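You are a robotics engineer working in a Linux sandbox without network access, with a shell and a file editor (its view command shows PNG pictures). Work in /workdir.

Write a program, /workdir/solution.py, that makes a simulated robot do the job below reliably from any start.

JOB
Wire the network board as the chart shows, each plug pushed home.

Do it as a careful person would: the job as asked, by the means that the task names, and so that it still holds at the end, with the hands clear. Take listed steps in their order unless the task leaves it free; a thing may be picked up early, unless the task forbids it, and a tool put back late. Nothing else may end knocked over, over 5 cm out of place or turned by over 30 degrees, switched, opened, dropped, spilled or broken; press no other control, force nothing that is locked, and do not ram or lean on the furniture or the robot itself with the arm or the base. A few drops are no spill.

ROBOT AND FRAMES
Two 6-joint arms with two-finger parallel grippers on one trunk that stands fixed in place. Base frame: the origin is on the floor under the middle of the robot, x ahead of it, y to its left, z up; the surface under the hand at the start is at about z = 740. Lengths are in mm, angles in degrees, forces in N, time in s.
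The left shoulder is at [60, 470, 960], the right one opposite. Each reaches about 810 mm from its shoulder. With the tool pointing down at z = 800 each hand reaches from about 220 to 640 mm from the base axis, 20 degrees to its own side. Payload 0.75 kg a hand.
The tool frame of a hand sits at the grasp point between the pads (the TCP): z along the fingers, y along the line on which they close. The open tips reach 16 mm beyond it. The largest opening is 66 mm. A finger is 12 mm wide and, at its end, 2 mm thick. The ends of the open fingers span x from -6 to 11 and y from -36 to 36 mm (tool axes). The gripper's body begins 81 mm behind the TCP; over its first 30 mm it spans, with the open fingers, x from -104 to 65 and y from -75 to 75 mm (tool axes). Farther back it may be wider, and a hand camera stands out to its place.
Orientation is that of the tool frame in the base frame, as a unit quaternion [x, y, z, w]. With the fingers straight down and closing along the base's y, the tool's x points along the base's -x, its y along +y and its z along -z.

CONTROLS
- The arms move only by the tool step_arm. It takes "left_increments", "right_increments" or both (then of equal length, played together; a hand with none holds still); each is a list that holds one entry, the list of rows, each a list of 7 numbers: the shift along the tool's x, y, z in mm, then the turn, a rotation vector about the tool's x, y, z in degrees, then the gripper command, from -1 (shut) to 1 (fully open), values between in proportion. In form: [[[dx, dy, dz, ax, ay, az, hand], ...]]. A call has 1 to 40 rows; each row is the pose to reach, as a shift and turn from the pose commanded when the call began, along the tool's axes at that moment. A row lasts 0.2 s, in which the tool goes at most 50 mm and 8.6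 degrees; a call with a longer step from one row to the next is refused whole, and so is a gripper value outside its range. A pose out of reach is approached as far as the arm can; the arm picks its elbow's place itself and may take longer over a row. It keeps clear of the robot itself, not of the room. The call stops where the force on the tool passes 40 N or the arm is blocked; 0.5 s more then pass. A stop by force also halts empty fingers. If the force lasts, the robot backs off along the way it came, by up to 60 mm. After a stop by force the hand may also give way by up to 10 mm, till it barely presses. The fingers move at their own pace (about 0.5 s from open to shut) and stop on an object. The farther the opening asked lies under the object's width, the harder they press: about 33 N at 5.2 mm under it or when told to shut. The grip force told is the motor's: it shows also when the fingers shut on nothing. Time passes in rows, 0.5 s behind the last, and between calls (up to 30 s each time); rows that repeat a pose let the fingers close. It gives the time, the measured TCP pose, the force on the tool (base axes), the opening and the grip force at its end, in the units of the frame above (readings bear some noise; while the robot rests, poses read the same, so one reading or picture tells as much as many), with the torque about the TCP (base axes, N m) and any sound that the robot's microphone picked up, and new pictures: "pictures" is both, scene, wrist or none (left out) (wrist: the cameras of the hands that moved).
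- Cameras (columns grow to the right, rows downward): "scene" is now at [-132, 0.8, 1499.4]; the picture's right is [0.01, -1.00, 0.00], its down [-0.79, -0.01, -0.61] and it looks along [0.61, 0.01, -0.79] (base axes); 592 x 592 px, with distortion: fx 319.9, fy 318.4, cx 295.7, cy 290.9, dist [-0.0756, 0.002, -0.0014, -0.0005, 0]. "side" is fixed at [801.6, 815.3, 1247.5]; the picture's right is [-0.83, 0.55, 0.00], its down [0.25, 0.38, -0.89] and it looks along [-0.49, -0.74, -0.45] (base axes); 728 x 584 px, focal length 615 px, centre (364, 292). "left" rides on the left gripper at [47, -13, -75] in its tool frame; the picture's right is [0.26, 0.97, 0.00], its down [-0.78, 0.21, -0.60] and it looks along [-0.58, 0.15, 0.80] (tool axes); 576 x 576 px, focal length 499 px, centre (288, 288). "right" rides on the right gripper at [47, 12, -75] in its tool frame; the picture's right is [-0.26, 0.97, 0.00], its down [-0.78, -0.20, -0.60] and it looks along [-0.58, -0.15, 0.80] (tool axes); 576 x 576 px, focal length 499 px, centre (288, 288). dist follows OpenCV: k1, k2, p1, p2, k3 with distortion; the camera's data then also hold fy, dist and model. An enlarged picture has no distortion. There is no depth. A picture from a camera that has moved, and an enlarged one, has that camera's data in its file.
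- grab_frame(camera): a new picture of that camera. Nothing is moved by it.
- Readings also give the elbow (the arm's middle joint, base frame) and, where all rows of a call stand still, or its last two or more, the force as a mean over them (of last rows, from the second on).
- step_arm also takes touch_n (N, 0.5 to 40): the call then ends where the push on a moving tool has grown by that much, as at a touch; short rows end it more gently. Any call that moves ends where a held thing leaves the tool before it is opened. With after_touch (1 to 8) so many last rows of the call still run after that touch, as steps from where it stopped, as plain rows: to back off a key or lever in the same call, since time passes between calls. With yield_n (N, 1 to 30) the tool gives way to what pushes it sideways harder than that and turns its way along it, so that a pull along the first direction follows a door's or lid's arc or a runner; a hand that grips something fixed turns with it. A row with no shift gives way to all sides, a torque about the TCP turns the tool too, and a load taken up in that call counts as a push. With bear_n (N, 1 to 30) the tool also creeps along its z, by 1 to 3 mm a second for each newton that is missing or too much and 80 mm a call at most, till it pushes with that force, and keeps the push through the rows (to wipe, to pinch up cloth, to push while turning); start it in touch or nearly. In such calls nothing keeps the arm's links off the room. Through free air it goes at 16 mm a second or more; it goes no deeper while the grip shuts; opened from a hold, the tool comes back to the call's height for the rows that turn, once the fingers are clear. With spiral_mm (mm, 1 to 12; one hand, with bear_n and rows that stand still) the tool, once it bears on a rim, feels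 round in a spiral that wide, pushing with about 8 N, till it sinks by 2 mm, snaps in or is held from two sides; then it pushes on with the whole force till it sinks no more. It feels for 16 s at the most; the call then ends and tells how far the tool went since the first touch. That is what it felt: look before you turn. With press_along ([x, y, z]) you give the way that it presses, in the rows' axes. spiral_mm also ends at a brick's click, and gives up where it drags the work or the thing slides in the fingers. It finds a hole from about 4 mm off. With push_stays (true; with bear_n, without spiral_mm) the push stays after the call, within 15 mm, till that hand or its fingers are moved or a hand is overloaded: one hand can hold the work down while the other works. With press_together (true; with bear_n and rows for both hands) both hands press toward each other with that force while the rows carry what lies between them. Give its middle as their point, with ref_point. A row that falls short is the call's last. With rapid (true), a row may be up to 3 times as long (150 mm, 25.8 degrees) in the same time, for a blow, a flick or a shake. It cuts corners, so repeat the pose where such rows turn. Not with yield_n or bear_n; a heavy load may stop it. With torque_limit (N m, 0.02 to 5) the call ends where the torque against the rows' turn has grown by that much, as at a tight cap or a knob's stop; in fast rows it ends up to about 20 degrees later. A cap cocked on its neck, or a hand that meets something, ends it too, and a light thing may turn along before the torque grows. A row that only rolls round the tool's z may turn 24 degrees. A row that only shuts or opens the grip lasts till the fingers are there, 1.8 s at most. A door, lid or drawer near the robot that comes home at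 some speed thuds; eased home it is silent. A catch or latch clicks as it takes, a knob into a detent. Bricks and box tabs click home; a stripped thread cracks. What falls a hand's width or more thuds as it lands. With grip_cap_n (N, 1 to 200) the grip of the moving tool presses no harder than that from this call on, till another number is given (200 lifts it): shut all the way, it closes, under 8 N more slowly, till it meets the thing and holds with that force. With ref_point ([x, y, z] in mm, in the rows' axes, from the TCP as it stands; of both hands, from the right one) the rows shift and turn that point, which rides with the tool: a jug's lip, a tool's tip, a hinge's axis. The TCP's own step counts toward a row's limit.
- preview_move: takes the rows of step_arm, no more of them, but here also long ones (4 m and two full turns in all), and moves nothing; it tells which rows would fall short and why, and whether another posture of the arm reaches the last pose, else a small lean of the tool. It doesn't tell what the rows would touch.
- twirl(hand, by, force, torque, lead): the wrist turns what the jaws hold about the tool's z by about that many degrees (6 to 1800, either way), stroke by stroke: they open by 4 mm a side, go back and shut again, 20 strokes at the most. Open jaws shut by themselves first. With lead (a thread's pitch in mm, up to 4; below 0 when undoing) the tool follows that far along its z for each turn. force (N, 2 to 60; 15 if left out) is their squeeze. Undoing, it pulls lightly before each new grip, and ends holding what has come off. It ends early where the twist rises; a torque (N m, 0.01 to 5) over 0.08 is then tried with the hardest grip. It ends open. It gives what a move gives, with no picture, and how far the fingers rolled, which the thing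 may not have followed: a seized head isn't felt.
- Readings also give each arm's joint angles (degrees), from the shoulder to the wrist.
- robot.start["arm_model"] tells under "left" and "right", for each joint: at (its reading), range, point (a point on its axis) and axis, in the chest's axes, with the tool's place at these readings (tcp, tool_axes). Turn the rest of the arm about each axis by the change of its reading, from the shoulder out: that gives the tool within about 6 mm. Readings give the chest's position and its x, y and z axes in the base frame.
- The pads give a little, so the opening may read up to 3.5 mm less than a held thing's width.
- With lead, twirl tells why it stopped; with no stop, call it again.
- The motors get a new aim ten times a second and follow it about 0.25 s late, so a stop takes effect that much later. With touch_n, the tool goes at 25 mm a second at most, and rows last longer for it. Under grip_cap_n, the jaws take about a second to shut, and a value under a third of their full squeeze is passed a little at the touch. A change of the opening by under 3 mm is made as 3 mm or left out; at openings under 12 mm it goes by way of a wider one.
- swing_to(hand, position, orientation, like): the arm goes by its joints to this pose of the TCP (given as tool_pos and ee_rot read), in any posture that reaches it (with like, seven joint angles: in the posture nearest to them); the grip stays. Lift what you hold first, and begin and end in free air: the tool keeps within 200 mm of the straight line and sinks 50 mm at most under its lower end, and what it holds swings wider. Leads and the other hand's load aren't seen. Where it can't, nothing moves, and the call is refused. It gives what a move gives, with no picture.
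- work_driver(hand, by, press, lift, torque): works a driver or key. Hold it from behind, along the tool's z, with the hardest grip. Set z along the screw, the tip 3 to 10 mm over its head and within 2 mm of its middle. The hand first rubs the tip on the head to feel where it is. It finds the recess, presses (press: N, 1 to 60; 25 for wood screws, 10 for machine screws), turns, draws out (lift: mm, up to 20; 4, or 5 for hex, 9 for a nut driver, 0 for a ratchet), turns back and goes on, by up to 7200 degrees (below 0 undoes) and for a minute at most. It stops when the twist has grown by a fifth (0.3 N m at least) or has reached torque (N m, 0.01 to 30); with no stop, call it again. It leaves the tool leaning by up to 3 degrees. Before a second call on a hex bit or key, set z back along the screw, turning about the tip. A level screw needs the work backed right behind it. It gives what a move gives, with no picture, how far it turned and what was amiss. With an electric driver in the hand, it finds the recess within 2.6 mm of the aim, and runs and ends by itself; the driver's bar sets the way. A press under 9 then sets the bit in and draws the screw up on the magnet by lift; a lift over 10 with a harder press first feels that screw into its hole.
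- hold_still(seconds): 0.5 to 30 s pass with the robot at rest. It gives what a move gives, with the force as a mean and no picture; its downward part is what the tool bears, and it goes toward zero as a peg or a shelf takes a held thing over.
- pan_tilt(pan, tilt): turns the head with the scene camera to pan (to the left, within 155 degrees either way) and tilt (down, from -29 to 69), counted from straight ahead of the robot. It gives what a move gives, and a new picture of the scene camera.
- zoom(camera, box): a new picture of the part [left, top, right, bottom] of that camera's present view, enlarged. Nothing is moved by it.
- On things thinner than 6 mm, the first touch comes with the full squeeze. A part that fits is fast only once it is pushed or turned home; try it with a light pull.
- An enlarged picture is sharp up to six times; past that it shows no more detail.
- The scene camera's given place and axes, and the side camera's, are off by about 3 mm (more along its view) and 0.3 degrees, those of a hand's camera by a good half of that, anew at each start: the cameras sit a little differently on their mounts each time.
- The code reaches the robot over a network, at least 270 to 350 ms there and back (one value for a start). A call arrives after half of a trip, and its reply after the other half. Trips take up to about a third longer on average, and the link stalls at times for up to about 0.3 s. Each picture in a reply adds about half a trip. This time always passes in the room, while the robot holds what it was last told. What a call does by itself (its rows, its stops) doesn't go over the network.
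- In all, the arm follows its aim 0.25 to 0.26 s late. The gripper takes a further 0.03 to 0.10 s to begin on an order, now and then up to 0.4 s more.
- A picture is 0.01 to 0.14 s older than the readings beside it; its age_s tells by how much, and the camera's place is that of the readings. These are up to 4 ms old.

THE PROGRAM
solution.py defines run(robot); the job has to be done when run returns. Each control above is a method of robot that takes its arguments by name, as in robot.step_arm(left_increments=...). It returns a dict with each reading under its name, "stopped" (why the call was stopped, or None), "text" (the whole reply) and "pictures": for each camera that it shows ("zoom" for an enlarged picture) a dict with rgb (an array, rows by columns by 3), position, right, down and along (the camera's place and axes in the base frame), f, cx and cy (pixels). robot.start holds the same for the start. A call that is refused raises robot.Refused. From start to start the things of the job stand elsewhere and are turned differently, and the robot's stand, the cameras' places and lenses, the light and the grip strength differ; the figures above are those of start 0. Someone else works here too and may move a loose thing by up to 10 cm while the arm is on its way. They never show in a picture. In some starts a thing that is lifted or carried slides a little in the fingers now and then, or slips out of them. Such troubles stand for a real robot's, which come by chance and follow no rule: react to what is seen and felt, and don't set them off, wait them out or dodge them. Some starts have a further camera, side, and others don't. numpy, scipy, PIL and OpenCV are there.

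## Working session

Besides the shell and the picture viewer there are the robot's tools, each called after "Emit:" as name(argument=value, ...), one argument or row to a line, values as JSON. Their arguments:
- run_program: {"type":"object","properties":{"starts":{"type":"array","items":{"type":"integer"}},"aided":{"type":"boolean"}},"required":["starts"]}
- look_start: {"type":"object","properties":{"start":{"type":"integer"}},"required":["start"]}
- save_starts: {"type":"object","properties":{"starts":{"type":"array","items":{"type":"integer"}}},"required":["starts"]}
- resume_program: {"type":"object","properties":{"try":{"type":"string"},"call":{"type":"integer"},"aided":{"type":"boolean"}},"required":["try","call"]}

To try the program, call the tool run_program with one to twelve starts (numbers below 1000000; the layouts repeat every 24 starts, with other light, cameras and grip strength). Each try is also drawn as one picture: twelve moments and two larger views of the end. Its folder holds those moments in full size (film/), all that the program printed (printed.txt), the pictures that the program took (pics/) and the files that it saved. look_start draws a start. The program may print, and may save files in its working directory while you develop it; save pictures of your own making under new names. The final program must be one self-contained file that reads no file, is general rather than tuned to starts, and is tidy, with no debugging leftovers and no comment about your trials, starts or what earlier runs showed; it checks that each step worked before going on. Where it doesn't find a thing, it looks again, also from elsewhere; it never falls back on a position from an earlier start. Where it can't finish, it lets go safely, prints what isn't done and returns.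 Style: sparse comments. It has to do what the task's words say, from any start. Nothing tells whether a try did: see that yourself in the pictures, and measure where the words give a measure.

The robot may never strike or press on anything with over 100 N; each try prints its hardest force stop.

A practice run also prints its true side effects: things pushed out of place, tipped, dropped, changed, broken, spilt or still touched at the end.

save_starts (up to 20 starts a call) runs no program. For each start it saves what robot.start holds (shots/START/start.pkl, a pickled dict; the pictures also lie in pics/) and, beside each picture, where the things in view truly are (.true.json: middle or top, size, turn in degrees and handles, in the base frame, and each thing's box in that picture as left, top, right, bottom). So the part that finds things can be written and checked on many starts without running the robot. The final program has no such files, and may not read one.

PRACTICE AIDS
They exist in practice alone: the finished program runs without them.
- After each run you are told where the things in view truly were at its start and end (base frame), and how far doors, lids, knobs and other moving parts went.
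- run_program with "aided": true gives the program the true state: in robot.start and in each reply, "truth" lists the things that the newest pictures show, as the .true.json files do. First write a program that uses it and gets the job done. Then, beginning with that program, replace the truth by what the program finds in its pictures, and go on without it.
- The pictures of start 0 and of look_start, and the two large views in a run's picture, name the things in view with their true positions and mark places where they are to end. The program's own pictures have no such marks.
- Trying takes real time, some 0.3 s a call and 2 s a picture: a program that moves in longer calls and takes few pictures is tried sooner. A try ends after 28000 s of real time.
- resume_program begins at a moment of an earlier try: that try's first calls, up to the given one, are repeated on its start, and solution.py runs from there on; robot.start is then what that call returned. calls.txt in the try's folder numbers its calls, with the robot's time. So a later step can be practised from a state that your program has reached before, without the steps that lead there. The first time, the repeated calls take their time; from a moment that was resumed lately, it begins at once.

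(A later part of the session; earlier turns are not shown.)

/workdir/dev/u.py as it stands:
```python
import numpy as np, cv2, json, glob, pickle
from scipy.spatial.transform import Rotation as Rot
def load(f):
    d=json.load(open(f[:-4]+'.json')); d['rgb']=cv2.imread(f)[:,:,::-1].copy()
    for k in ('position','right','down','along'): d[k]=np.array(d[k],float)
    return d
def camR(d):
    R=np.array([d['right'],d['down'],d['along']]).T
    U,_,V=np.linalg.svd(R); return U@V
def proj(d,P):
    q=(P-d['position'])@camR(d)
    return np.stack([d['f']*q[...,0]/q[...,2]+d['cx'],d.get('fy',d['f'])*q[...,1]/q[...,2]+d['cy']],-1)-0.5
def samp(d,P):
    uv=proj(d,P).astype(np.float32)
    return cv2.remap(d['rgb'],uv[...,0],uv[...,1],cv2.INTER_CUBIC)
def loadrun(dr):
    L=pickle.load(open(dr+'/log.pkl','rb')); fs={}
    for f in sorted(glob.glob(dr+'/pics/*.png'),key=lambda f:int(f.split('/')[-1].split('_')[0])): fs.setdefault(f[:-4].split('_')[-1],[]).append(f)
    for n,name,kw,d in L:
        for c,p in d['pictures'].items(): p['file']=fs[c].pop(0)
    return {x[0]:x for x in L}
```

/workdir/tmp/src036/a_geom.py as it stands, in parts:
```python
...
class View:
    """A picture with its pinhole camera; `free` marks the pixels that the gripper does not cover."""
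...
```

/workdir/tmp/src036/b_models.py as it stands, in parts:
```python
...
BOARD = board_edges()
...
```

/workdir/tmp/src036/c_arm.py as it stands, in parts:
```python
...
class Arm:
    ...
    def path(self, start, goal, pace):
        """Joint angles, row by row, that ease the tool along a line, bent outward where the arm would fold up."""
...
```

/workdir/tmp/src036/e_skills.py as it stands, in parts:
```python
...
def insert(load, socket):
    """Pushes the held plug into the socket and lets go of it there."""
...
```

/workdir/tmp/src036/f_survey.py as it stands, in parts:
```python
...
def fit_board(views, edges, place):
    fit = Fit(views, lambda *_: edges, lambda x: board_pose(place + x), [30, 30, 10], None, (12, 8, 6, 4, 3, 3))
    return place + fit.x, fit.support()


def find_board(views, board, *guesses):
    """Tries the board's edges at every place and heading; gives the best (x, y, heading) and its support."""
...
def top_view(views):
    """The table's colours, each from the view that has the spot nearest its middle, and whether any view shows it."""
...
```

Emit:
run_program(
  starts=[266,269,270,272,273,277,278,280,283,284,285,287],
)

```text
start 266: the program ran to its end; ended at 2383 s after 1135 calls; force stops 0; side effects: none; picture: runs/036_start266/film.png
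truly, at the start (base frame, mm): network board middle [578.0, 64.0, 815.0], turned -91.0 degrees; blue network lead middle [437.0, 257.0, 751.0]; network plug middle [413.0, 386.0, 747.0], turned 33.0 degrees; network plug middle [453.0, 389.0, 747.0], turned 28.0 degrees; yellow network lead middle [361.0, 227.0, 746.0]; network plug middle [334.0, 357.0, 747.0], turned 33.0 degrees; network plug middle [374.0, 360.0, 747.0], turned 22.0 degrees; green network lead middle [326.0, 174.0, 751.0]; network plug middle [253.0, 286.0, 748.0], turned 107.0 degrees; network plug middle [290.0, 301.0, 747.0], turned 37.0 degrees; black power lead middle [334.0, -280.0, 743.0]; power plug middle [323.0, -150.0, 745.0], turned -1.0 degrees; power plug middle [363.0, -151.0, 745.0], turned -1.0 degrees; black power lead middle [230.0, -295.0, 742.0]; power plug middle [233.0, -164.0, 745.0], turned -8.0 degrees; power plug middle [273.0, -170.0, 745.0], turned -8.0 degrees
truly, at the end (base frame, mm): network board middle [578.0, 64.0, 815.0], turned -91.0 degrees; blue network lead middle [384.0, 269.0, 758.0]; network plug middle [504.0, 316.0, 774.0], turned -89.0 degrees; network plug middle [503.0, 243.0, 774.0], turned 88.0 degrees; yellow network lead middle [461.0, -6.0, 767.0]; network plug middle [495.0, -105.0, 774.0], turned -92.0 degrees; network plug middle [501.0, 160.0, 774.0], turned 91.0 degrees; green network lead middle [441.0, -55.0, 765.0]; network plug middle [500.0, 118.0, 774.0], turned 91.0 degrees; network plug middle [492.0, -222.0, 774.0], turned 88.0 degrees; black power lead middle [376.0, 105.0, 753.0]; power plug middle [500.0, 202.0, 774.0], turned -88.0 degrees; power plug middle [495.0, 6.0, 774.0], turned 19.0 degrees; black power lead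 middle [397.0, 202.0, 760.0]; power plug middle [503.0, 359.0, 774.0], turned -91.0 degrees; power plug middle [497.0, 48.0, 774.0], turned -79.0 degrees
12 of 12 plugs are home

start 269: the program ran to its end; ended at 2522 s after 1218 calls; force stops 1, the hardest at 40 N; side effects: none; picture: runs/036_start269/film.png
truly, at the start (base frame, mm): network board middle [596.0, 49.0, 815.0], turned -92.0 degrees; blue network lead middle [482.0, 281.0, 751.0]; network plug middle [439.0, 405.0, 747.0], turned 42.0 degrees; network plug middle [478.0, 414.0, 747.0], turned 36.0 degrees; yellow network lead middle [360.0, 269.0, 750.0]; network plug middle [334.0, 399.0, 747.0], turned 32.0 degrees; network plug middle [373.0, 401.0, 747.0], turned 25.0 degrees; green network lead middle [271.0, 268.0, 751.0]; network plug middle [238.0, 396.0, 748.0], turned 37.0 degrees; network plug middle [277.0, 402.0, 747.0], turned 30.0 degrees; black power lead middle [337.0, -278.0, 744.0]; power plug middle [324.0, -148.0, 745.0], turned 0.0 degrees; power plug middle [364.0, -148.0, 745.0], turned 0.0 degrees; black power lead middle [278.0, -213.0, 743.0]; power plug middle [246.0, -86.0, 745.0], turned 8.0 degrees; power plug middle [285.0, -81.0, 745.0], turned 8.0 degrees
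truly, at the end (base frame, mm): network board middle [596.0, 49.0, 815.0], turned -92.0 degrees; blue network lead middle [408.0, 249.0, 767.0]; network plug middle [523.0, 301.0, 774.0], turned 87.0 degrees; network plug middle [521.0, 228.0, 774.0], turned 89.0 degrees; yellow network lead middle [479.0, 6.0, 779.0]; network plug middle [512.0, -121.0, 774.0], turned -91.0 degrees; network plug middle [520.0, 145.0, 774.0], turned 91.0 degrees; green network lead middle [455.0, -77.0, 760.0]; network plug middle [518.0, 103.0, 774.0], turned 91.0 degrees; network plug middle [509.0, -238.0, 774.0], turned 89.0 degrees; black power lead middle [393.0, 88.0, 755.0]; power plug middle [519.0, 187.0, 774.0], turned -89.0 degrees; power plug middle [513.0, -9.0, 774.0], turned 59.0 degrees; black power lead middle [416.0, 185.0, 766.0]; power plug middle [524.0, 344.0, 774.0], turned -90.0 degrees; power plug middle [515.0, 33.0, 774.0], turned 80.0 degrees
trying again: stopped in row 1 (left hand): the force on the tool passed its limit at 40 N (the readings are from after the stop); the commanded pose is now the measured one
12 of 12 plugs are home

start 270: the program ran to its end; ended at 2568 s after 1277 calls; force stops 0; side effects: none; picture: runs/036_start270/film.png
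truly, at the start (base frame, mm): network board middle [560.0, -21.0, 815.0], turned -89.0 degrees; blue network lead middle [455.0, 275.0, 744.0]; network plug middle [418.0, 402.0, 747.0], turned 43.0 degrees; network plug middle [457.0, 409.0, 747.0], turned 46.0 degrees; yellow network lead middle [311.0, 142.0, 752.0]; network plug middle [328.0, 272.0, 748.0], turned -11.0 degrees; network plug middle [367.0, 264.0, 747.0], turned 9.0 degrees; green network lead middle [328.0, 266.0, 745.0]; network plug middle [265.0, 384.0, 747.0], turned 11.0 degrees; network plug middle [303.0, 398.0, 747.0], turned 45.0 degrees; black power lead middle [337.0, -278.0, 743.0]; power plug middle [323.0, -148.0, 745.0], turned 0.0 degrees; power plug middle [363.0, -148.0, 745.0], turned 0.0 degrees; black power lead middle [242.0, -284.0, 743.0]; power plug middle [250.0, -154.0, 745.0], turned -10.0 degrees; power plug middle [289.0, -161.0, 745.0], turned -10.0 degrees
truly, at the end (base frame, mm): network board middle [559.0, -22.0, 815.0], turned -89.0 degrees; blue network lead middle [346.0, 186.0, 757.0]; network plug middle [473.0, 225.0, 774.0], turned -87.0 degrees; network plug middle [474.0, 153.0, 774.0], turned 92.0 degrees; yellow network lead middle [423.0, -78.0, 763.0]; network plug middle [483.0, -196.0, 774.0], turned 91.0 degrees; network plug middle [476.0, 70.0, 774.0], turned 94.0 degrees; green network lead middle [428.0, -134.0, 768.0]; network plug middle [478.0, 29.0, 774.0], turned 92.0 degrees; network plug middle [486.0, -312.0, 774.0], turned 89.0 degrees; black power lead middle [354.0, 13.0, 754.0]; power plug middle [474.0, 111.0, 774.0], turned -86.0 degrees; power plug middle [479.0, -84.0, 774.0], turned -85.0 degrees; black power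 lead middle [371.0, 108.0, 759.0]; power plug middle [470.0, 268.0, 774.0], turned -87.0 degrees; power plug middle [478.0, -42.0, 774.0], turned -91.0 degrees
trying again: the lead has caught on something
trying again: the lead has caught on something
trying again: the lead has caught on something
trying again: the lead has caught on something
trying again: the cable offers no free place to grip
trying again: the lead has caught on something
12 of 12 plugs are home

start 272: the program ran to its end; ended at 2494 s after 1232 calls; force stops 0; side effects: none; picture: runs/036_start272/film.png
truly, at the start (base frame, mm): network board middle [575.0, 40.0, 815.0], turned -94.0 degrees; blue network lead middle [470.0, 261.0, 744.0]; network plug middle [407.0, 378.0, 747.0], turned 57.0 degrees; network plug middle [445.0, 392.0, 747.0], turned 57.0 degrees; yellow network lead middle [344.0, 126.0, 750.0]; network plug middle [334.0, 258.0, 748.0], turned 25.0 degrees; network plug middle [374.0, 255.0, 747.0], turned 21.0 degrees; green network lead middle [270.0, 252.0, 751.0]; network plug middle [247.0, 382.0, 748.0], turned 33.0 degrees; network plug middle [287.0, 384.0, 747.0], turned 26.0 degrees; black power lead middle [330.0, -268.0, 743.0]; power plug middle [322.0, -137.0, 745.0], turned -3.0 degrees; power plug middle [362.0, -139.0, 745.0], turned -3.0 degrees; black power lead middle [246.0, -261.0, 743.0]; power plug middle [242.0, -131.0, 745.0], turned -4.0 degrees; power plug middle [282.0, -134.0, 745.0], turned -4.0 degrees
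truly, at the end (base frame, mm): network board middle [575.0, 40.0, 815.0], turned -94.0 degrees; blue network lead middle [383.0, 256.0, 754.0]; network plug middle [515.0, 295.0, 774.0], turned -93.0 degrees; network plug middle [509.0, 222.0, 774.0], turned 86.0 degrees; yellow network lead middle [447.0, -1.0, 776.0]; network plug middle [483.0, -126.0, 774.0], turned -93.0 degrees; network plug middle [502.0, 140.0, 774.0], turned 88.0 degrees; green network lead middle [463.0, -84.0, 758.0]; network plug middle [500.0, 98.0, 774.0], turned 88.0 degrees; network plug middle [474.0, -242.0, 774.0], turned 86.0 degrees; black power lead middle [375.0, 89.0, 753.0]; power plug middle [504.0, 181.0, 774.0], turned -91.0 degrees; power plug middle [489.0, -14.0, 774.0], turned -91.0 degrees; black power lead middle [401.0, 188.0, 759.0]; power plug middle [516.0, 338.0, 774.0], turned -93.0 degrees; power plug middle [493.0, 28.0, 774.0], turned 88.0 degrees
12 of 12 plugs are home

start 273: the program ran to its end; ended at 2214 s after 1093 calls; force stops 0; side effects: none; picture: runs/036_start273/film.png
truly, at the start (base frame, mm): network board middle [578.0, 52.0, 815.0], turned -86.0 degrees; blue network lead middle [412.0, 253.0, 751.0]; network plug middle [403.0, 385.0, 747.0], turned 26.0 degrees; network plug middle [443.0, 382.0, 747.0], turned 22.0 degrees; yellow network lead middle [355.0, 245.0, 745.0]; network plug middle [331.0, 375.0, 747.0], turned -26.0 degrees; network plug middle [371.0, 377.0, 747.0], turned 23.0 degrees; green network lead middle [294.0, 272.0, 749.0]; network plug middle [245.0, 395.0, 748.0], turned 44.0 degrees; network plug middle [283.0, 405.0, 747.0], turned 36.0 degrees; black power lead middle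 [338.0, -278.0, 744.0]; power plug middle [324.0, -148.0, 745.0], turned 0.0 degrees; power plug middle [364.0, -148.0, 745.0], turned 0.0 degrees; black power lead middle [268.0, -256.0, 743.0]; power plug middle [237.0, -129.0, 745.0], turned 8.0 degrees; power plug middle [277.0, -124.0, 745.0], turned 8.0 degrees
truly, at the end (base frame, mm): network board middle [578.0, 52.0, 815.0], turned -86.0 degrees; blue network lead middle [366.0, 227.0, 755.0]; network plug middle [479.0, 294.0, 774.0], turned -83.0 degrees; network plug middle [485.0, 223.0, 774.0], turned 93.0 degrees; yellow network lead middle [437.0, -22.0, 756.0]; network plug middle [512.0, -126.0, 774.0], turned 96.0 degrees; network plug middle [491.0, 140.0, 774.0], turned 97.0 degrees; green network lead middle [451.0, -77.0, 766.0]; network plug middle [495.0, 98.0, 774.0], turned -83.0 degrees; network plug middle [520.0, -242.0, 774.0], turned 94.0 degrees; black power lead middle [373.0, 70.0, 756.0]; power plug middle [487.0, 181.0, 774.0], turned -83.0 degrees; power plug middle [502.0, -14.0, 774.0], turned -84.0 degrees; black power lead middle [383.0, 172.0, 761.0]; power plug middle [474.0, 338.0, 774.0], turned -85.0 degrees; power plug middle [498.0, 28.0, 774.0], turned 90.0 degrees
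12 of 12 plugs are home

start 277: the program ran to its end; ended at 2159 s after 1053 calls; force stops 0; side effects: none; picture: runs/036_start277/film.png
truly, at the start (base frame, mm): network board middle [571.0, -55.0, 815.0], turned -96.0 degrees; blue network lead middle [437.0, 241.0, 751.0]; network plug middle [418.0, 371.0, 747.0], turned 31.0 degrees; network plug middle [458.0, 373.0, 747.0], turned 26.0 degrees; yellow network lead middle [350.0, 210.0, 750.0]; network plug middle [327.0, 341.0, 748.0], turned 31.0 degrees; network plug middle [367.0, 342.0, 747.0], turned 23.0 degrees; green network lead middle [270.0, 165.0, 751.0]; network plug middle [236.0, 293.0, 748.0], turned 38.0 degrees; network plug middle [275.0, 298.0, 747.0], turned 30.0 degrees; black power lead middle [337.0, -278.0, 743.0]; power plug middle [323.0, -148.0, 745.0], turned 0.0 degrees; power plug middle [363.0, -148.0, 745.0], turned 0.0 degrees; black power lead middle [249.0, -311.0, 743.0]; power plug middle [233.0, -181.0, 745.0], turned 1.0 degrees; power plug middle [273.0, -180.0, 745.0], turned 1.0 degrees
truly, at the end (base frame, mm): network board middle [571.0, -55.0, 815.0], turned -96.0 degrees; blue network lead middle [403.0, 157.0, 757.0]; network plug middle [516.0, 201.0, 774.0], turned -94.0 degrees; network plug middle [508.0, 129.0, 774.0], turned 84.0 degrees; yellow network lead middle [383.0, -96.0, 760.0]; network plug middle [475.0, -218.0, 774.0], turned 83.0 degrees; network plug middle [501.0, 46.0, 774.0], turned 87.0 degrees; green network lead middle [394.0, -152.0, 767.0]; network plug middle [497.0, 5.0, 774.0], turned 87.0 degrees; network plug middle [464.0, -334.0, 774.0], turned 82.0 degrees; black power lead middle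 [376.0, -25.0, 752.0]; power plug middle [502.0, 88.0, 774.0], turned -92.0 degrees; power plug middle [484.0, -107.0, 774.0], turned -94.0 degrees; black power lead middle [400.0, 95.0, 763.0]; power plug middle [518.0, 244.0, 774.0], turned -95.0 degrees; power plug middle [488.0, -65.0, 774.0], turned -97.0 degrees
12 of 12 plugs are home

start 278: the program ran to its end; ended at 2440 s after 1153 calls; force stops 0; side effects: none; picture: runs/036_start278/film.png
truly, at the start (base frame, mm): network board middle [599.0, 21.0, 815.0], turned -90.0 degrees; blue network lead middle [450.0, 276.0, 751.0]; network plug middle [408.0, 401.0, 747.0], turned 41.0 degrees; network plug middle [447.0, 409.0, 747.0], turned 35.0 degrees; yellow network lead middle [348.0, 240.0, 750.0]; network plug middle [333.0, 372.0, 747.0], turned 26.0 degrees; network plug middle [373.0, 371.0, 747.0], turned 20.0 degrees; green network lead middle [322.0, 141.0, 752.0]; network plug middle [261.0, 257.0, 747.0], turned 52.0 degrees; network plug middle [298.0, 273.0, 747.0], turned 44.0 degrees; black power lead middle [393.0, -158.0, 743.0]; power plug middle [429.0, -31.0, 745.0], turned -24.0 degrees; power plug middle [466.0, -48.0, 745.0], turned -24.0 degrees; black power lead middle [319.0, -258.0, 745.0]; power plug middle [274.0, -136.0, 745.0], turned 14.0 degrees; power plug middle [313.0, -126.0, 745.0], turned 14.0 degrees
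truly, at the end (base frame, mm): network board middle [582.0, -13.0, 815.0], turned -82.0 degrees; blue network lead middle [350.0, 149.0, 762.0]; network plug middle [479.0, 151.0, 774.0], turned 99.0 degrees; network plug middle [469.0, 223.0, 774.0], turned 100.0 degrees; yellow network lead middle [478.0, -106.0, 772.0]; network plug middle [527.0, -194.0, 774.0], turned -84.0 degrees; network plug middle [490.0, 69.0, 774.0], turned 100.0 degrees; green network lead middle [471.0, -150.0, 769.0]; network plug middle [496.0, 28.0, 774.0], turned -80.0 degrees; network plug middle [543.0, -310.0, 774.0], turned 97.0 degrees; black power lead middle [412.0, -171.0, 757.0]; power plug middle [531.0, -238.0, 773.0], turned 81.0 degrees; power plug middle [516.0, -125.0, 774.0], turned 103.0 degrees; black power lead middle [378.0, 96.0, 772.0]; power plug middle [461.0, 266.0, 774.0], turned -81.0 degrees; power plug middle [504.0, -42.0, 774.0], turned -84.0 degrees
trying again: there is no room for the hand at the plug
trying again: there is no room for the hand at the plug
trying again: stopped in row 6 (right hand): the held thing left the tool; the commanded pose is now the measured one
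12 of 12 plugs are home

start 280: the program ran to its end; ended at 2270 s after 1064 calls; force stops 0; side effects: none; picture: runs/036_start280/film.png
truly, at the start (base frame, mm): network board middle [574.0, -10.0, 815.0], turned -95.0 degrees; blue network lead middle [467.0, 249.0, 751.0]; network plug middle [452.0, 381.0, 747.0], turned 29.0 degrees; network plug middle [492.0, 381.0, 747.0], turned 24.0 degrees; yellow network lead middle [388.0, 250.0, 751.0]; network plug middle [337.0, 372.0, 747.0], turned 45.0 degrees; network plug middle [376.0, 383.0, 747.0], turned 37.0 degrees; green network lead middle [280.0, 227.0, 751.0]; network plug middle [246.0, 355.0, 748.0], turned 38.0 degrees; network plug middle [286.0, 361.0, 747.0], turned 30.0 degrees; black power lead middle [340.0, -278.0, 743.0]; power plug middle [324.0, -148.0, 745.0], turned 0.0 degrees; power plug middle [365.0, -148.0, 745.0], turned 1.0 degrees; black power lead middle [252.0, -245.0, 743.0]; power plug middle [235.0, -116.0, 745.0], turned 2.0 degrees; power plug middle [275.0, -115.0, 745.0], turned 2.0 degrees
truly, at the end (base frame, mm): network board middle [574.0, -10.0, 815.0], turned -95.0 degrees; blue network lead middle [443.0, 184.0, 756.0]; network plug middle [516.0, 246.0, 774.0], turned -95.0 degrees; network plug middle [510.0, 174.0, 774.0], turned 84.0 degrees; yellow network lead middle [396.0, -57.0, 760.0]; network plug middle [481.0, -175.0, 774.0], turned 87.0 degrees; network plug middle [503.0, 91.0, 774.0], turned 87.0 degrees; green network lead middle [409.0, -119.0, 761.0]; network plug middle [499.0, 49.0, 774.0], turned 88.0 degrees; network plug middle [471.0, -291.0, 774.0], turned 84.0 degrees; black power lead middle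 [375.0, 37.0, 757.0]; power plug middle [505.0, 132.0, 774.0], turned -92.0 degrees; power plug middle [489.0, -63.0, 774.0], turned -88.0 degrees; black power lead middle [405.0, 129.0, 761.0]; power plug middle [517.0, 289.0, 774.0], turned -93.0 degrees; power plug middle [492.0, -21.0, 774.0], turned -100.0 degrees
trying again: the plug does not lie as it was seen
trying again: the plug does not lie as it was seen
12 of 12 plugs are home

start 283: the program ran to its end; ended at 2452 s after 1190 calls; force stops 0; side effects: none; picture: runs/036_start283/film.png
truly, at the start (base frame, mm): network board middle [579.0, -26.0, 815.0], turned -96.0 degrees; blue network lead middle [408.0, 243.0, 751.0]; network plug middle [407.0, 375.0, 747.0], turned 23.0 degrees; network plug middle [446.0, 371.0, 747.0], turned 18.0 degrees; yellow network lead middle [342.0, 207.0, 752.0]; network plug middle [331.0, 338.0, 747.0], turned 29.0 degrees; network plug middle [370.0, 338.0, 747.0], turned 22.0 degrees; green network lead middle [275.0, 216.0, 751.0]; network plug middle [240.0, 343.0, 748.0], turned 38.0 degrees; network plug middle [280.0, 349.0, 747.0], turned 31.0 degrees; black power lead middle [339.0, -278.0, 744.0]; power plug middle [323.0, -148.0, 745.0], turned 0.0 degrees; power plug middle [363.0, -148.0, 745.0], turned 0.0 degrees; black power lead middle [249.0, -291.0, 743.0]; power plug middle [250.0, -160.0, 745.0], turned -7.0 degrees; power plug middle [290.0, -165.0, 745.0], turned -6.0 degrees
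truly, at the end (base frame, mm): network board middle [579.0, -26.0, 815.0], turned -96.0 degrees; blue network lead middle [408.0, 185.0, 756.0]; network plug middle [525.0, 230.0, 774.0], turned -94.0 degrees; network plug middle [518.0, 158.0, 774.0], turned 84.0 degrees; yellow network lead middle [412.0, -38.0, 770.0]; network plug middle [482.0, -189.0, 774.0], turned 83.0 degrees; network plug middle [509.0, 77.0, 774.0], turned 83.0 degrees; green network lead middle [428.0, -143.0, 759.0]; network plug middle [504.0, 34.0, 774.0], turned 87.0 degrees; network plug middle [471.0, -306.0, 774.0], turned 85.0 degrees; black power lead middle [413.0, 11.0, 755.0]; power plug middle [512.0, 117.0, 774.0], turned -94.0 degrees; power plug middle [492.0, -78.0, 773.0], turned -98.0 degrees; black power lead middle [411.0, 113.0, 762.0]; power plug middle [528.0, 273.0, 774.0], turned -94.0 degrees; power plug middle [497.0, -36.0, 774.0], turned -96.0 degrees
trying again: the lead has caught on something
trying again: the lead has caught on something
12 of 12 plugs are home

start 284: the program ran to its end; ended at 2142 s after 1049 calls; force stops 0; side effects: none; picture: runs/036_start284/film.png
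truly, at the start (base frame, mm): network board middle [575.0, 44.0, 815.0], turned -87.0 degrees; blue network lead middle [411.0, 264.0, 751.0]; network plug middle [407.0, 396.0, 747.0], turned 24.0 degrees; network plug middle [446.0, 392.0, 747.0], turned 19.0 degrees; yellow network lead middle [343.0, 263.0, 751.0]; network plug middle [332.0, 396.0, 747.0], turned 28.0 degrees; network plug middle [372.0, 393.0, 747.0], turned 14.0 degrees; green network lead middle [318.0, 188.0, 752.0]; network plug middle [246.0, 298.0, 747.0], turned 56.0 degrees; network plug middle [282.0, 317.0, 747.0], turned 41.0 degrees; black power lead middle [332.0, -258.0, 743.0]; power plug middle [324.0, -127.0, 745.0], turned -2.0 degrees; power plug middle [363.0, -129.0, 745.0], turned -2.0 degrees; black power lead middle [236.0, -177.0, 743.0]; power plug middle [251.0, -47.0, 745.0], turned -13.0 degrees; power plug middle [290.0, -56.0, 745.0], turned -12.0 degrees
truly, at the end (base frame, mm): network board middle [575.0, 44.0, 815.0], turned -87.0 degrees; blue network lead middle [367.0, 225.0, 755.0]; network plug middle [482.0, 288.0, 774.0], turned -85.0 degrees; network plug middle [486.0, 216.0, 774.0], turned 92.0 degrees; yellow network lead middle [392.0, -14.0, 758.0]; network plug middle [505.0, -133.0, 774.0], turned 95.0 degrees; network plug middle [491.0, 133.0, 774.0], turned 95.0 degrees; green network lead middle [456.0, -84.0, 770.0]; network plug middle [493.0, 92.0, 774.0], turned -85.0 degrees; network plug middle [512.0, -249.0, 774.0], turned 92.0 degrees; black power lead middle [370.0, 67.0, 757.0]; power plug middle [487.0, 175.0, 774.0], turned -84.0 degrees; power plug middle [498.0, -21.0, 774.0], turned -89.0 degrees; black power lead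 middle [383.0, 167.0, 764.0]; power plug middle [478.0, 331.0, 774.0], turned -86.0 degrees; power plug middle [495.0, 21.0, 774.0], turned -91.0 degrees
12 of 12 plugs are home

start 285: the program ran to its end; ended at 2262 s after 1042 calls; force stops 0; side effects: none; picture: runs/036_start285/film.png
truly, at the start (base frame, mm): network board middle [551.0, -82.0, 815.0], turned -91.0 degrees; blue network lead middle [427.0, 202.0, 751.0]; network plug middle [397.0, 331.0, 747.0], turned 36.0 degrees; network plug middle [436.0, 336.0, 747.0], turned 30.0 degrees; yellow network lead middle [279.0, 154.0, 750.0]; network plug middle [279.0, 286.0, 748.0], turned 22.0 degrees; network plug middle [318.0, 282.0, 747.0], turned 16.0 degrees; green network lead middle [227.0, 133.0, 750.0]; network plug middle [189.0, 260.0, 748.0], turned 39.0 degrees; network plug middle [228.0, 267.0, 747.0], turned 33.0 degrees; black power lead middle [287.0, -328.0, 743.0]; power plug middle [275.0, -198.0, 745.0], turned 1.0 degrees; power plug middle [314.0, -198.0, 745.0], turned 0.0 degrees; black power lead middle [231.0, -255.0, 743.0]; power plug middle [186.0, -133.0, 745.0], turned 15.0 degrees; power plug middle [224.0, -123.0, 745.0], turned 15.0 degrees
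truly, at the end (base frame, mm): network board middle [551.0, -82.0, 815.0], turned -91.0 degrees; blue network lead middle [411.0, 116.0, 756.0]; network plug middle [477.0, 170.0, 774.0], turned -91.0 degrees; network plug middle [476.0, 97.0, 774.0], turned 89.0 degrees; yellow network lead middle [356.0, -116.0, 758.0]; network plug middle [467.0, -252.0, 774.0], turned 86.0 degrees; network plug middle [473.0, 14.0, 774.0], turned 91.0 degrees; green network lead middle [422.0, -209.0, 764.0]; network plug middle [473.0, -28.0, 774.0], turned 91.0 degrees; network plug middle [464.0, -370.0, 774.0], turned 90.0 degrees; black power lead middle [402.0, -55.0, 773.0]; power plug middle [472.0, 55.0, 774.0], turned -88.0 degrees; power plug middle [467.0, -140.0, 774.0], turned -88.0 degrees; black power lead middle [389.0, 63.0, 768.0]; power plug middle [476.0, 213.0, 774.0], turned -93.0 degrees; power plug middle [469.0, -98.0, 774.0], turned -92.0 degrees
trying again: a pose was out of reach
12 of 12 plugs are home

start 287: the program ran to its end; ended at 2346 s after 1189 calls; force stops 0; side effects: none; picture: runs/036_start287/film.png
truly, at the start (base frame, mm): network board middle [583.0, -32.0, 815.0], turned -89.0 degrees; blue network lead middle [405.0, 259.0, 751.0]; network plug middle [431.0, 388.0, 747.0], turned 11.0 degrees; network plug middle [469.0, 376.0, 747.0], turned 6.0 degrees; yellow network lead middle [338.0, 273.0, 751.0]; network plug middle [342.0, 405.0, 747.0], turned 20.0 degrees; network plug middle [382.0, 399.0, 747.0], turned 14.0 degrees; green network lead middle [232.0, 240.0, 751.0]; network plug middle [252.0, 371.0, 748.0], turned 14.0 degrees; network plug middle [291.0, 360.0, 747.0], turned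 7.0 degrees; black power lead middle [339.0, -278.0, 743.0]; power plug middle [323.0, -148.0, 745.0], turned 0.0 degrees; power plug middle [364.0, -148.0, 745.0], turned 0.0 degrees; black power lead middle [335.0, -319.0, 744.0]; power plug middle [253.0, -218.0, 745.0], turned 34.0 degrees; power plug middle [286.0, -196.0, 745.0], turned 34.0 degrees
truly, at the end (base frame, mm): network board middle [583.0, -32.0, 815.0], turned -89.0 degrees; blue network lead middle [375.0, 175.0, 762.0]; network plug middle [500.0, 216.0, 774.0], turned -88.0 degrees; network plug middle [501.0, 144.0, 774.0], turned 91.0 degrees; yellow network lead middle [430.0, -94.0, 760.0]; network plug middle [507.0, -206.0, 774.0], turned 92.0 degrees; network plug middle [502.0, 61.0, 774.0], turned 93.0 degrees; green network lead middle [437.0, -148.0, 767.0]; network plug middle [503.0, 19.0, 774.0], turned 93.0 degrees; network plug middle [509.0, -322.0, 774.0], turned 89.0 degrees; black power lead middle [381.0, -1.0, 752.0]; power plug middle [500.0, 102.0, 774.0], turned -86.0 degrees; power plug middle [503.0, -93.0, 774.0], turned 91.0 degrees; black power lead middle [397.0, 98.0, 762.0]; power plug middle [497.0, 259.0, 774.0], turned -89.0 degrees; power plug middle [503.0, -51.0, 774.0], turned -89.0 degrees
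trying again: the lead has caught on something
12 of 12 plugs are home
```

View /workdir/runs/036_start278/film.png

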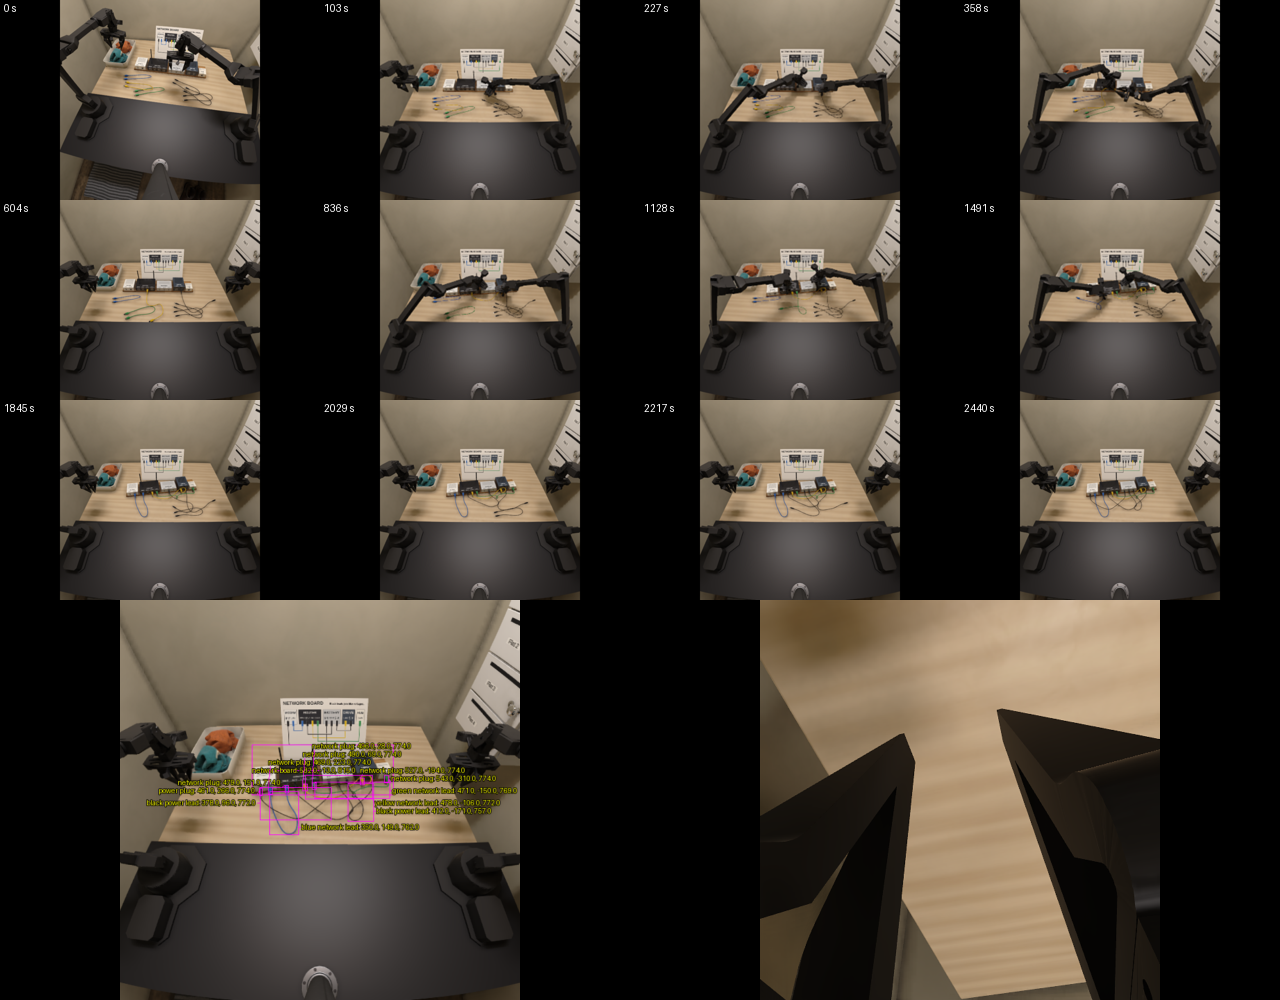

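```bash
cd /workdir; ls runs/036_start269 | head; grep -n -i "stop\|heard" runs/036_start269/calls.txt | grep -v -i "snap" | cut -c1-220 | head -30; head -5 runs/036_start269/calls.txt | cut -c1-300
```

```text
calls.txt
film
film.png
pics
printed.txt
solution.py
1 2.6 s step_arm
2 7.7 s step_arm
3 9.1 s pan_tilt
4 9.7 s zoom
5 10.2 s zoom
```

```bash
cd /workdir && ls runs/036_start278/pics | wc -l; ls runs/036_start278/pics | head -20; cat runs/036_start278/pics/$(ls runs/036_start278/pics | grep json | sed -n 8p); cat dev/lib.py | head -50
```

```text
496
000_left.json
000_left.png
000_right.json
000_right.png
000_scene.json
000_scene.png
000_side.json
000_side.png
004_scene.json
004_scene.png
005_zoom.json
005_zoom.png
006_zoom.json
006_zoom.png
007_zoom.json
007_zoom.png
008_zoom.json
008_zoom.png
009_left.json
009_left.png
{"position": [-132.0, 0.0, 1499.4], "right": [0.001, -1.0, 0.0], "down": [-0.7887, -0.0008, -0.6147], "along": [0.6147, 0.0006, -0.7887], "f": 1354.3, "cx": 60.5, "cy": 250.5, "age_s": 0.11}import sys,glob; sys.path[:0]=['/workdir/dev']
from u import *
for _f in sorted(glob.glob('/workdir/src/*.py')): exec(compile(open(_f).read(),_f,'exec'))
np.set_printoptions(suppress=True,linewidth=200,precision=2)
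def tool(d,h): return rigid(Rot.from_quat(d[h+'_ee_rot']).as_matrix(),d[h+'_tool_pos'])
def draw(v,items,box=None,k=2,im=None):
    im=np.ascontiguousarray((v.rgb if im is None else im).clip(0,255).astype(np.uint8)[:,:,::-1]); x0,y0,x1,y1=box or (0,0,im.shape[1],im.shape[0])
    im=cv2.warpAffine(im,np.array([[k,0,(.5-x0)*k-.5],[0,k,(.5-y0)*k-.5]]),(int((x1-x0)*k),int((y1-y0)*k)),flags=cv2.INTER_CUBIC)
    for P,c in items:
        for q in v.project(P): cv2.circle(im,tuple(np.rint(((q+.5-[x0,y0])*k-.5).clip(-1e4,1e4)).astype(int).tolist()),1 if k>=1 else 0,c,-1)
    return im
def grid(ims,n,f='tmp/m.png'):
    ims=list(ims)+[np.zeros_like(ims[0])]*(-len(ims)%n)
    cv2.imwrite(f,np.vstack([np.hstack(ims[i:i+n]) for i in range(0,len(ims),n)]))
def onplane(v,px,z):
    d=v.pose[:3,:3]@np.r_[(np.array(px,float)-v.centre)/v.focal,1]; return v.pose[:3,3]+d*(z-v.pose[2,3])/d[2]
log=note=debug_survey=lambda *a,**k:None
def ypr(P): return np.r_[P[:3, 3], Rotation.from_matrix(P[:3, :3]).as_euler('ZYX', degrees=True)].round(1)
```

```bash
cd /workdir && cat > tmp/fb.py <<'P'
"""fb.py RUN: surveys of a final-build run -> board place, top-view pictures"""
import sys,os,re,json; sys.path.insert(0,'dev')
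from lib import *
R=sys.argv[1]; D='runs/%s/pics/'%R
fs=sorted((int(f.split('_')[0]),f) for f in os.listdir(D) if f.endswith('.png'))
calls=[l.split() for l in open('runs/%s/calls.txt'%R)]
pans=[(int(c[0]),c[1]) for c in calls if c[3]=='pan_tilt']
groups=[]
for n,f in fs:
    if n and 'scene' in f: groups.append([n,[]])
    elif 'zoom' in f: groups[-1][1].append(f)
def ld(f):
    d=json.load(open(D+f[:-3]+'json')); d['rgb']=cv2.imread(D+f)[:,:,::-1]; return d
place=None; ims=[]
for (n,zs),(c,t) in zip(groups,pans):
    V=[View(ld(f)) for f in zs]
    if place is None: place,s=find_board(V,BOARD)
    else:
        p,s=fit_board(V,BOARD,place)
        place,s=(p,s) if s>.7 else find_board(V,BOARD,place)
    print(n,c,t,place,round(s,2),flush=True)
    col,_=top_view(V); im=np.ascontiguousarray(np.uint8(np.clip(col[::-1,::-1,::-1]*190,0,255))[120:570,150:1190])
    cv2.putText(im,'%d/%d %ss'%(n,c,t),(5,25),0,.8,(255,255,255),2); cv2.imwrite('runs/%s/sv%04d.jpg'%(R,c),im)
P
python tmp/fb.py 036_start278; python tmp/fb.py 036_start269
```

```text
4 3 10.1 [533.68  20.46  -0.48] 0.89
74 57 152.3 [533.69  20.45  -0.47] 0.89
136 111 279.1 [533.71  20.6   -0.47] 0.85
244 210 484.7 [533.72  20.5   -0.47] 0.84
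293 256 570.2 [533.73  20.5   -0.46] 0.83
302 264 604.1 [533.73  20.5   -0.46] 0.84
311 272 637.3 [533.74  20.49  -0.47] 0.83
325 285 682.0 [503.28 -20.47   5.38] 0.88
363 322 752.4 [503.28 -20.48   5.38] 0.87
436 392 928.8 [516.99 -23.41   7.83] 0.81
475 430 1016.2 [516.99 -23.35   7.83] 0.82
542 495 1150.4 [517.01 -23.27   7.83] 0.75
643 594 1344.9 [517.04 -23.17   7.84] 0.72
744 693 1542.7 [517.07 -23.22   7.84] 0.7
782 731 1617.6 [517.07 -23.16   7.84] 0.7
833 781 1731.1 [517.13 -23.25   7.83] 0.67
887 834 1845.2 [517.1  -23.16   7.82] 0.64
938 885 1922.6 [517.13 -23.11   7.84] 0.63
989 935 2029.4 [517.17 -23.21   7.83] 0.62
1047 992 2141.0 [517.14 -22.82   7.83] 0.57
1094 1039 2216.5 [517.17 -22.84   7.85] 0.57
1147 1092 2324.7 [517.22 -23.15   7.82] 0.56
1204 1149 2437.3 [517.2  -22.94   7.83] 0.53
4 3 9.1 [529.85  47.27  -1.35] 0.9
68 52 150.2 [529.85  47.27  -1.35] 0.9
127 103 277.3 [529.89  47.31  -1.34] 0.88
153 127 331.9 [529.88  47.31  -1.35] 0.88
274 239 558.6 [529.9   47.29  -1.35] 0.86
325 288 650.3 [529.9   47.3   -1.35] 0.85
388 348 780.9 [529.93  47.29  -1.33] 0.84
488 444 981.5 [529.94  47.26  -1.33] 0.81
536 491 1070.2 [529.94  47.28  -1.33] 0.8
585 539 1159.6 [529.95  47.27  -1.33] 0.81
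679 630 1357.2 [529.99  47.36  -1.33] 0.74
779 728 1556.1 [530.01  47.33  -1.32] 0.72
876 823 1753.1 [530.02  47.33  -1.34] 0.68
935 881 1875.2 [530.06  47.36  -1.33] 0.68
989 935 1962.8 [530.05  47.35  -1.34] 0.66
1042 987 2080.3 [530.07  47.3   -1.33] 0.65
1102 1046 2195.6 [530.08  47.46  -1.35] 0.59
1152 1096 2274.9 [530.09  47.45  -1.34] 0.59
1203 1147 2386.5 [530.08  47.12  -1.34] 0.54
1271 1214 2518.9 [530.19  47.37  -1.33] 0.53
```

```bash
cd /workdir && sed -n 250,330p runs/036_start278/calls.txt | tr '\n' ';'; echo; ls runs/036_start278/pics | grep png | awk -F_ '$1>=286 && $1<=365' | tr '\n' ' '; cat runs/036_start278/printed.txt; python - <<'P'
import cv2,numpy as np
R='runs/036_start278/'
ims=[cv2.resize(cv2.imread(R+'sv%04d.jpg'%n),None,fx=.7,fy=.7) for n in (210,256,272,285,322,392)]
cv2.imwrite('tmp/m.png',np.vstack([np.hstack(ims[i:i+2]) for i in (0,2,4)]))
P
```

```text
250 561.9 s step_arm;251 563.1 s step_arm;252 564.3 s step_arm;253 565.8 s step_arm;254 567.4 s step_arm;255 568.9 s step_arm;256 570.2 s pan_tilt;257 570.7 s zoom;258 571.2 s zoom;259 571.7 s zoom;260 572.2 s zoom;261 592.3 s step_arm;262 596.3 s step_arm;263 602.8 s step_arm;264 604.1 s pan_tilt;265 604.6 s zoom;266 605.1 s zoom;267 605.6 s zoom;268 606.1 s zoom;269 625.4 s step_arm;270 629.5 s step_arm;271 636.0 s step_arm;272 637.3 s pan_tilt;273 637.8 s zoom;274 638.3 s zoom;275 638.8 s zoom;276 639.3 s zoom;277 659.8 s step_arm;278 663.8 s step_arm;279 666.8 s step_arm;280 667.9 s step_arm;281 668.9 s step_arm;282 671.6 s step_arm;283 674.8 s step_arm;284 680.7 s step_arm;285 682.0 s pan_tilt;286 682.5 s zoom;287 683.0 s zoom;288 683.5 s zoom;289 684.0 s zoom;290 704.2 s step_arm;291 706.7 s step_arm;292 709.4 s step_arm;293 711.5 s step_arm;294 713.1 s step_arm;295 714.3 s step_arm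;296 716.0 s step_arm;297 717.0 s step_arm;298 718.9 s step_arm;299 720.3 s step_arm;300 721.7 s step_arm;301 723.2 s step_arm;302 725.4 s step_arm;303 726.9 s step_arm;304 728.7 s step_arm;305 730.8 s step_arm;306 732.4 s step_arm;307 733.9 s step_arm;308 735.5 s step_arm;309 736.7 s step_arm;310 738.4 s step_arm;311 739.6 s step_arm;312 740.9 s step_arm;313 741.9 s step_arm;314 742.9 s step_arm;315 744.0 s step_arm;316 745.0 s step_arm;317 746.1 s step_arm;318 747.1 s step_arm;319 748.3 s step_arm;320 749.6 s step_arm;321 751.0 s step_arm;322 752.4 s pan_tilt;323 752.9 s zoom;324 753.4 s zoom;325 753.9 s zoom;326 754.4 s zoom;327 775.9 s step_arm;328 780.2 s step_arm;329 782.6 s step_arm;330 784.5 s step_arm;
293_scene.png 294_zoom.png 295_zoom.png 296_zoom.png 297_zoom.png 298_right.png 302_scene.png 303_zoom.png 304_zoom.png 305_zoom.png 306_zoom.png 307_right.png 311_scene.png 312_zoom.png 313_zoom.png 314_zoom.png 315_zoom.png 316_right.png 317_right.png 325_scene.png 326_zoom.png 327_zoom.png 328_zoom.png 329_zoom.png 330_right.png 363_scene.png 364_zoom.png 365_zoom.png trying again: there is no room for the hand at the plug
trying again: there is no room for the hand at the plug
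trying again: stopped in row 6 (right hand): the held thing left the tool; the commanded pose is now the measured one
12 of 12 plugs are home
```

View /workdir/tmp/m.png

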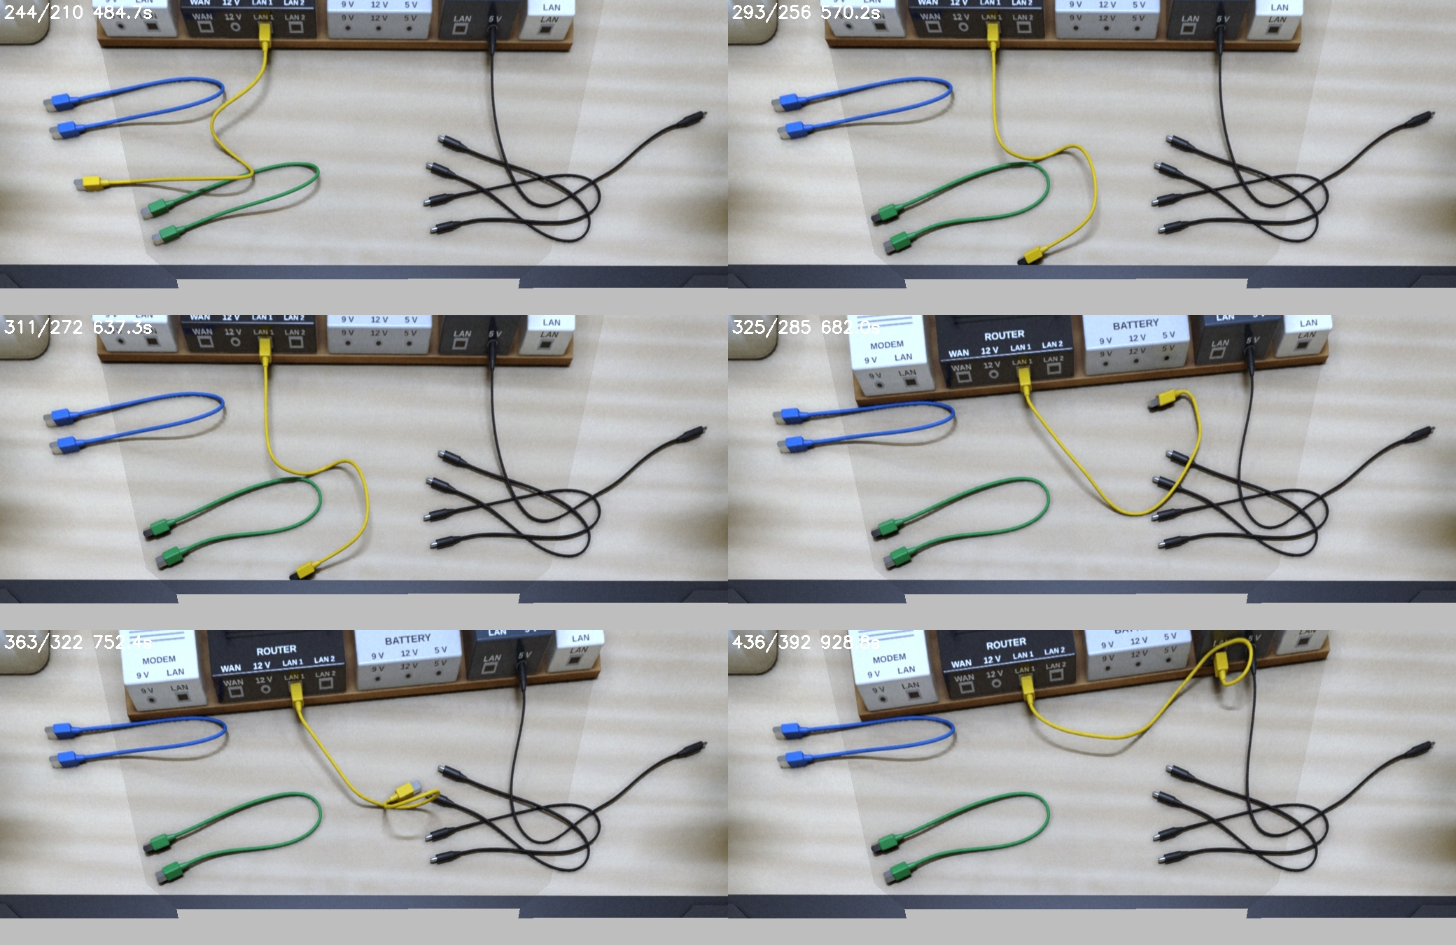

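```bash
cd /workdir && sed -n 103,128p runs/036_start269/calls.txt | tr '\n' ';'; echo; ls runs/036_start269/pics | grep png | awk -F_ '$1>=127 && $1<=160' | tr '\n' ' '; python - <<'P'
import cv2,numpy as np,glob,json
a=['runs/036_start278/pics/%s_right.png'%n for n in (316,317)]+[f for f in sorted(glob.glob('runs/036_start269/pics/1[3-5]*_[lr]*.png')) if 131<int(f.split('/')[-1][:3])<153][:4]
for f in a: print(f,json.load(open(f[:-3]+'json'))['position'])
ims=[cv2.resize(cv2.imread(f),(460,460)) for f in a]; ims+=[ims[0]*0]*(6-len(ims))
top=np.vstack([np.hstack(ims[:3]),np.hstack(ims[3:])])
sv=np.hstack([cv2.resize(cv2.imread('runs/036_start269/sv%04d.jpg'%n),(690,300)) for n in (103,127)])
cv2.imwrite('tmp/m.png',np.vstack([top,sv]))
P
```

```text
103 277.3 s pan_tilt;104 277.8 s zoom;105 278.4 s zoom;106 278.9 s zoom;107 279.4 s zoom;108 301.1 s step_arm;109 304.1 s step_arm;110 306.1 s step_arm;111 307.2 s step_arm;112 308.3 s step_arm;113 310.0 s step_arm;114 311.1 s step_arm;115 312.8 s step_arm;116 314.7 s step_arm;117 316.0 s step_arm;118 317.4 s step_arm;119 318.7 s step_arm;120 321.0 s step_arm;121 322.6 s step_arm;122 324.2 s step_arm;123 325.9 s step_arm;124 327.3 s step_arm;125 329.2 s step_arm;126 330.4 s step_arm;127 331.9 s pan_tilt;128 332.4 s zoom;
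127_scene.png 128_zoom.png 129_zoom.png 130_zoom.png 131_zoom.png 132_left.png 134_left.png 153_scene.png 154_zoom.png 155_zoom.png 156_zoom.png 157_zoom.png 158_left.png 160_left.png runs/036_start278/pics/316_right.png [270.8, -33.8, 842.1]
runs/036_start278/pics/317_right.png [247.2, -23.4, 813.9]
runs/036_start269/pics/132_left.png [282.5, 300.3, 852.6]
runs/036_start269/pics/134_left.png [275.6, 324.6, 824.2]
```

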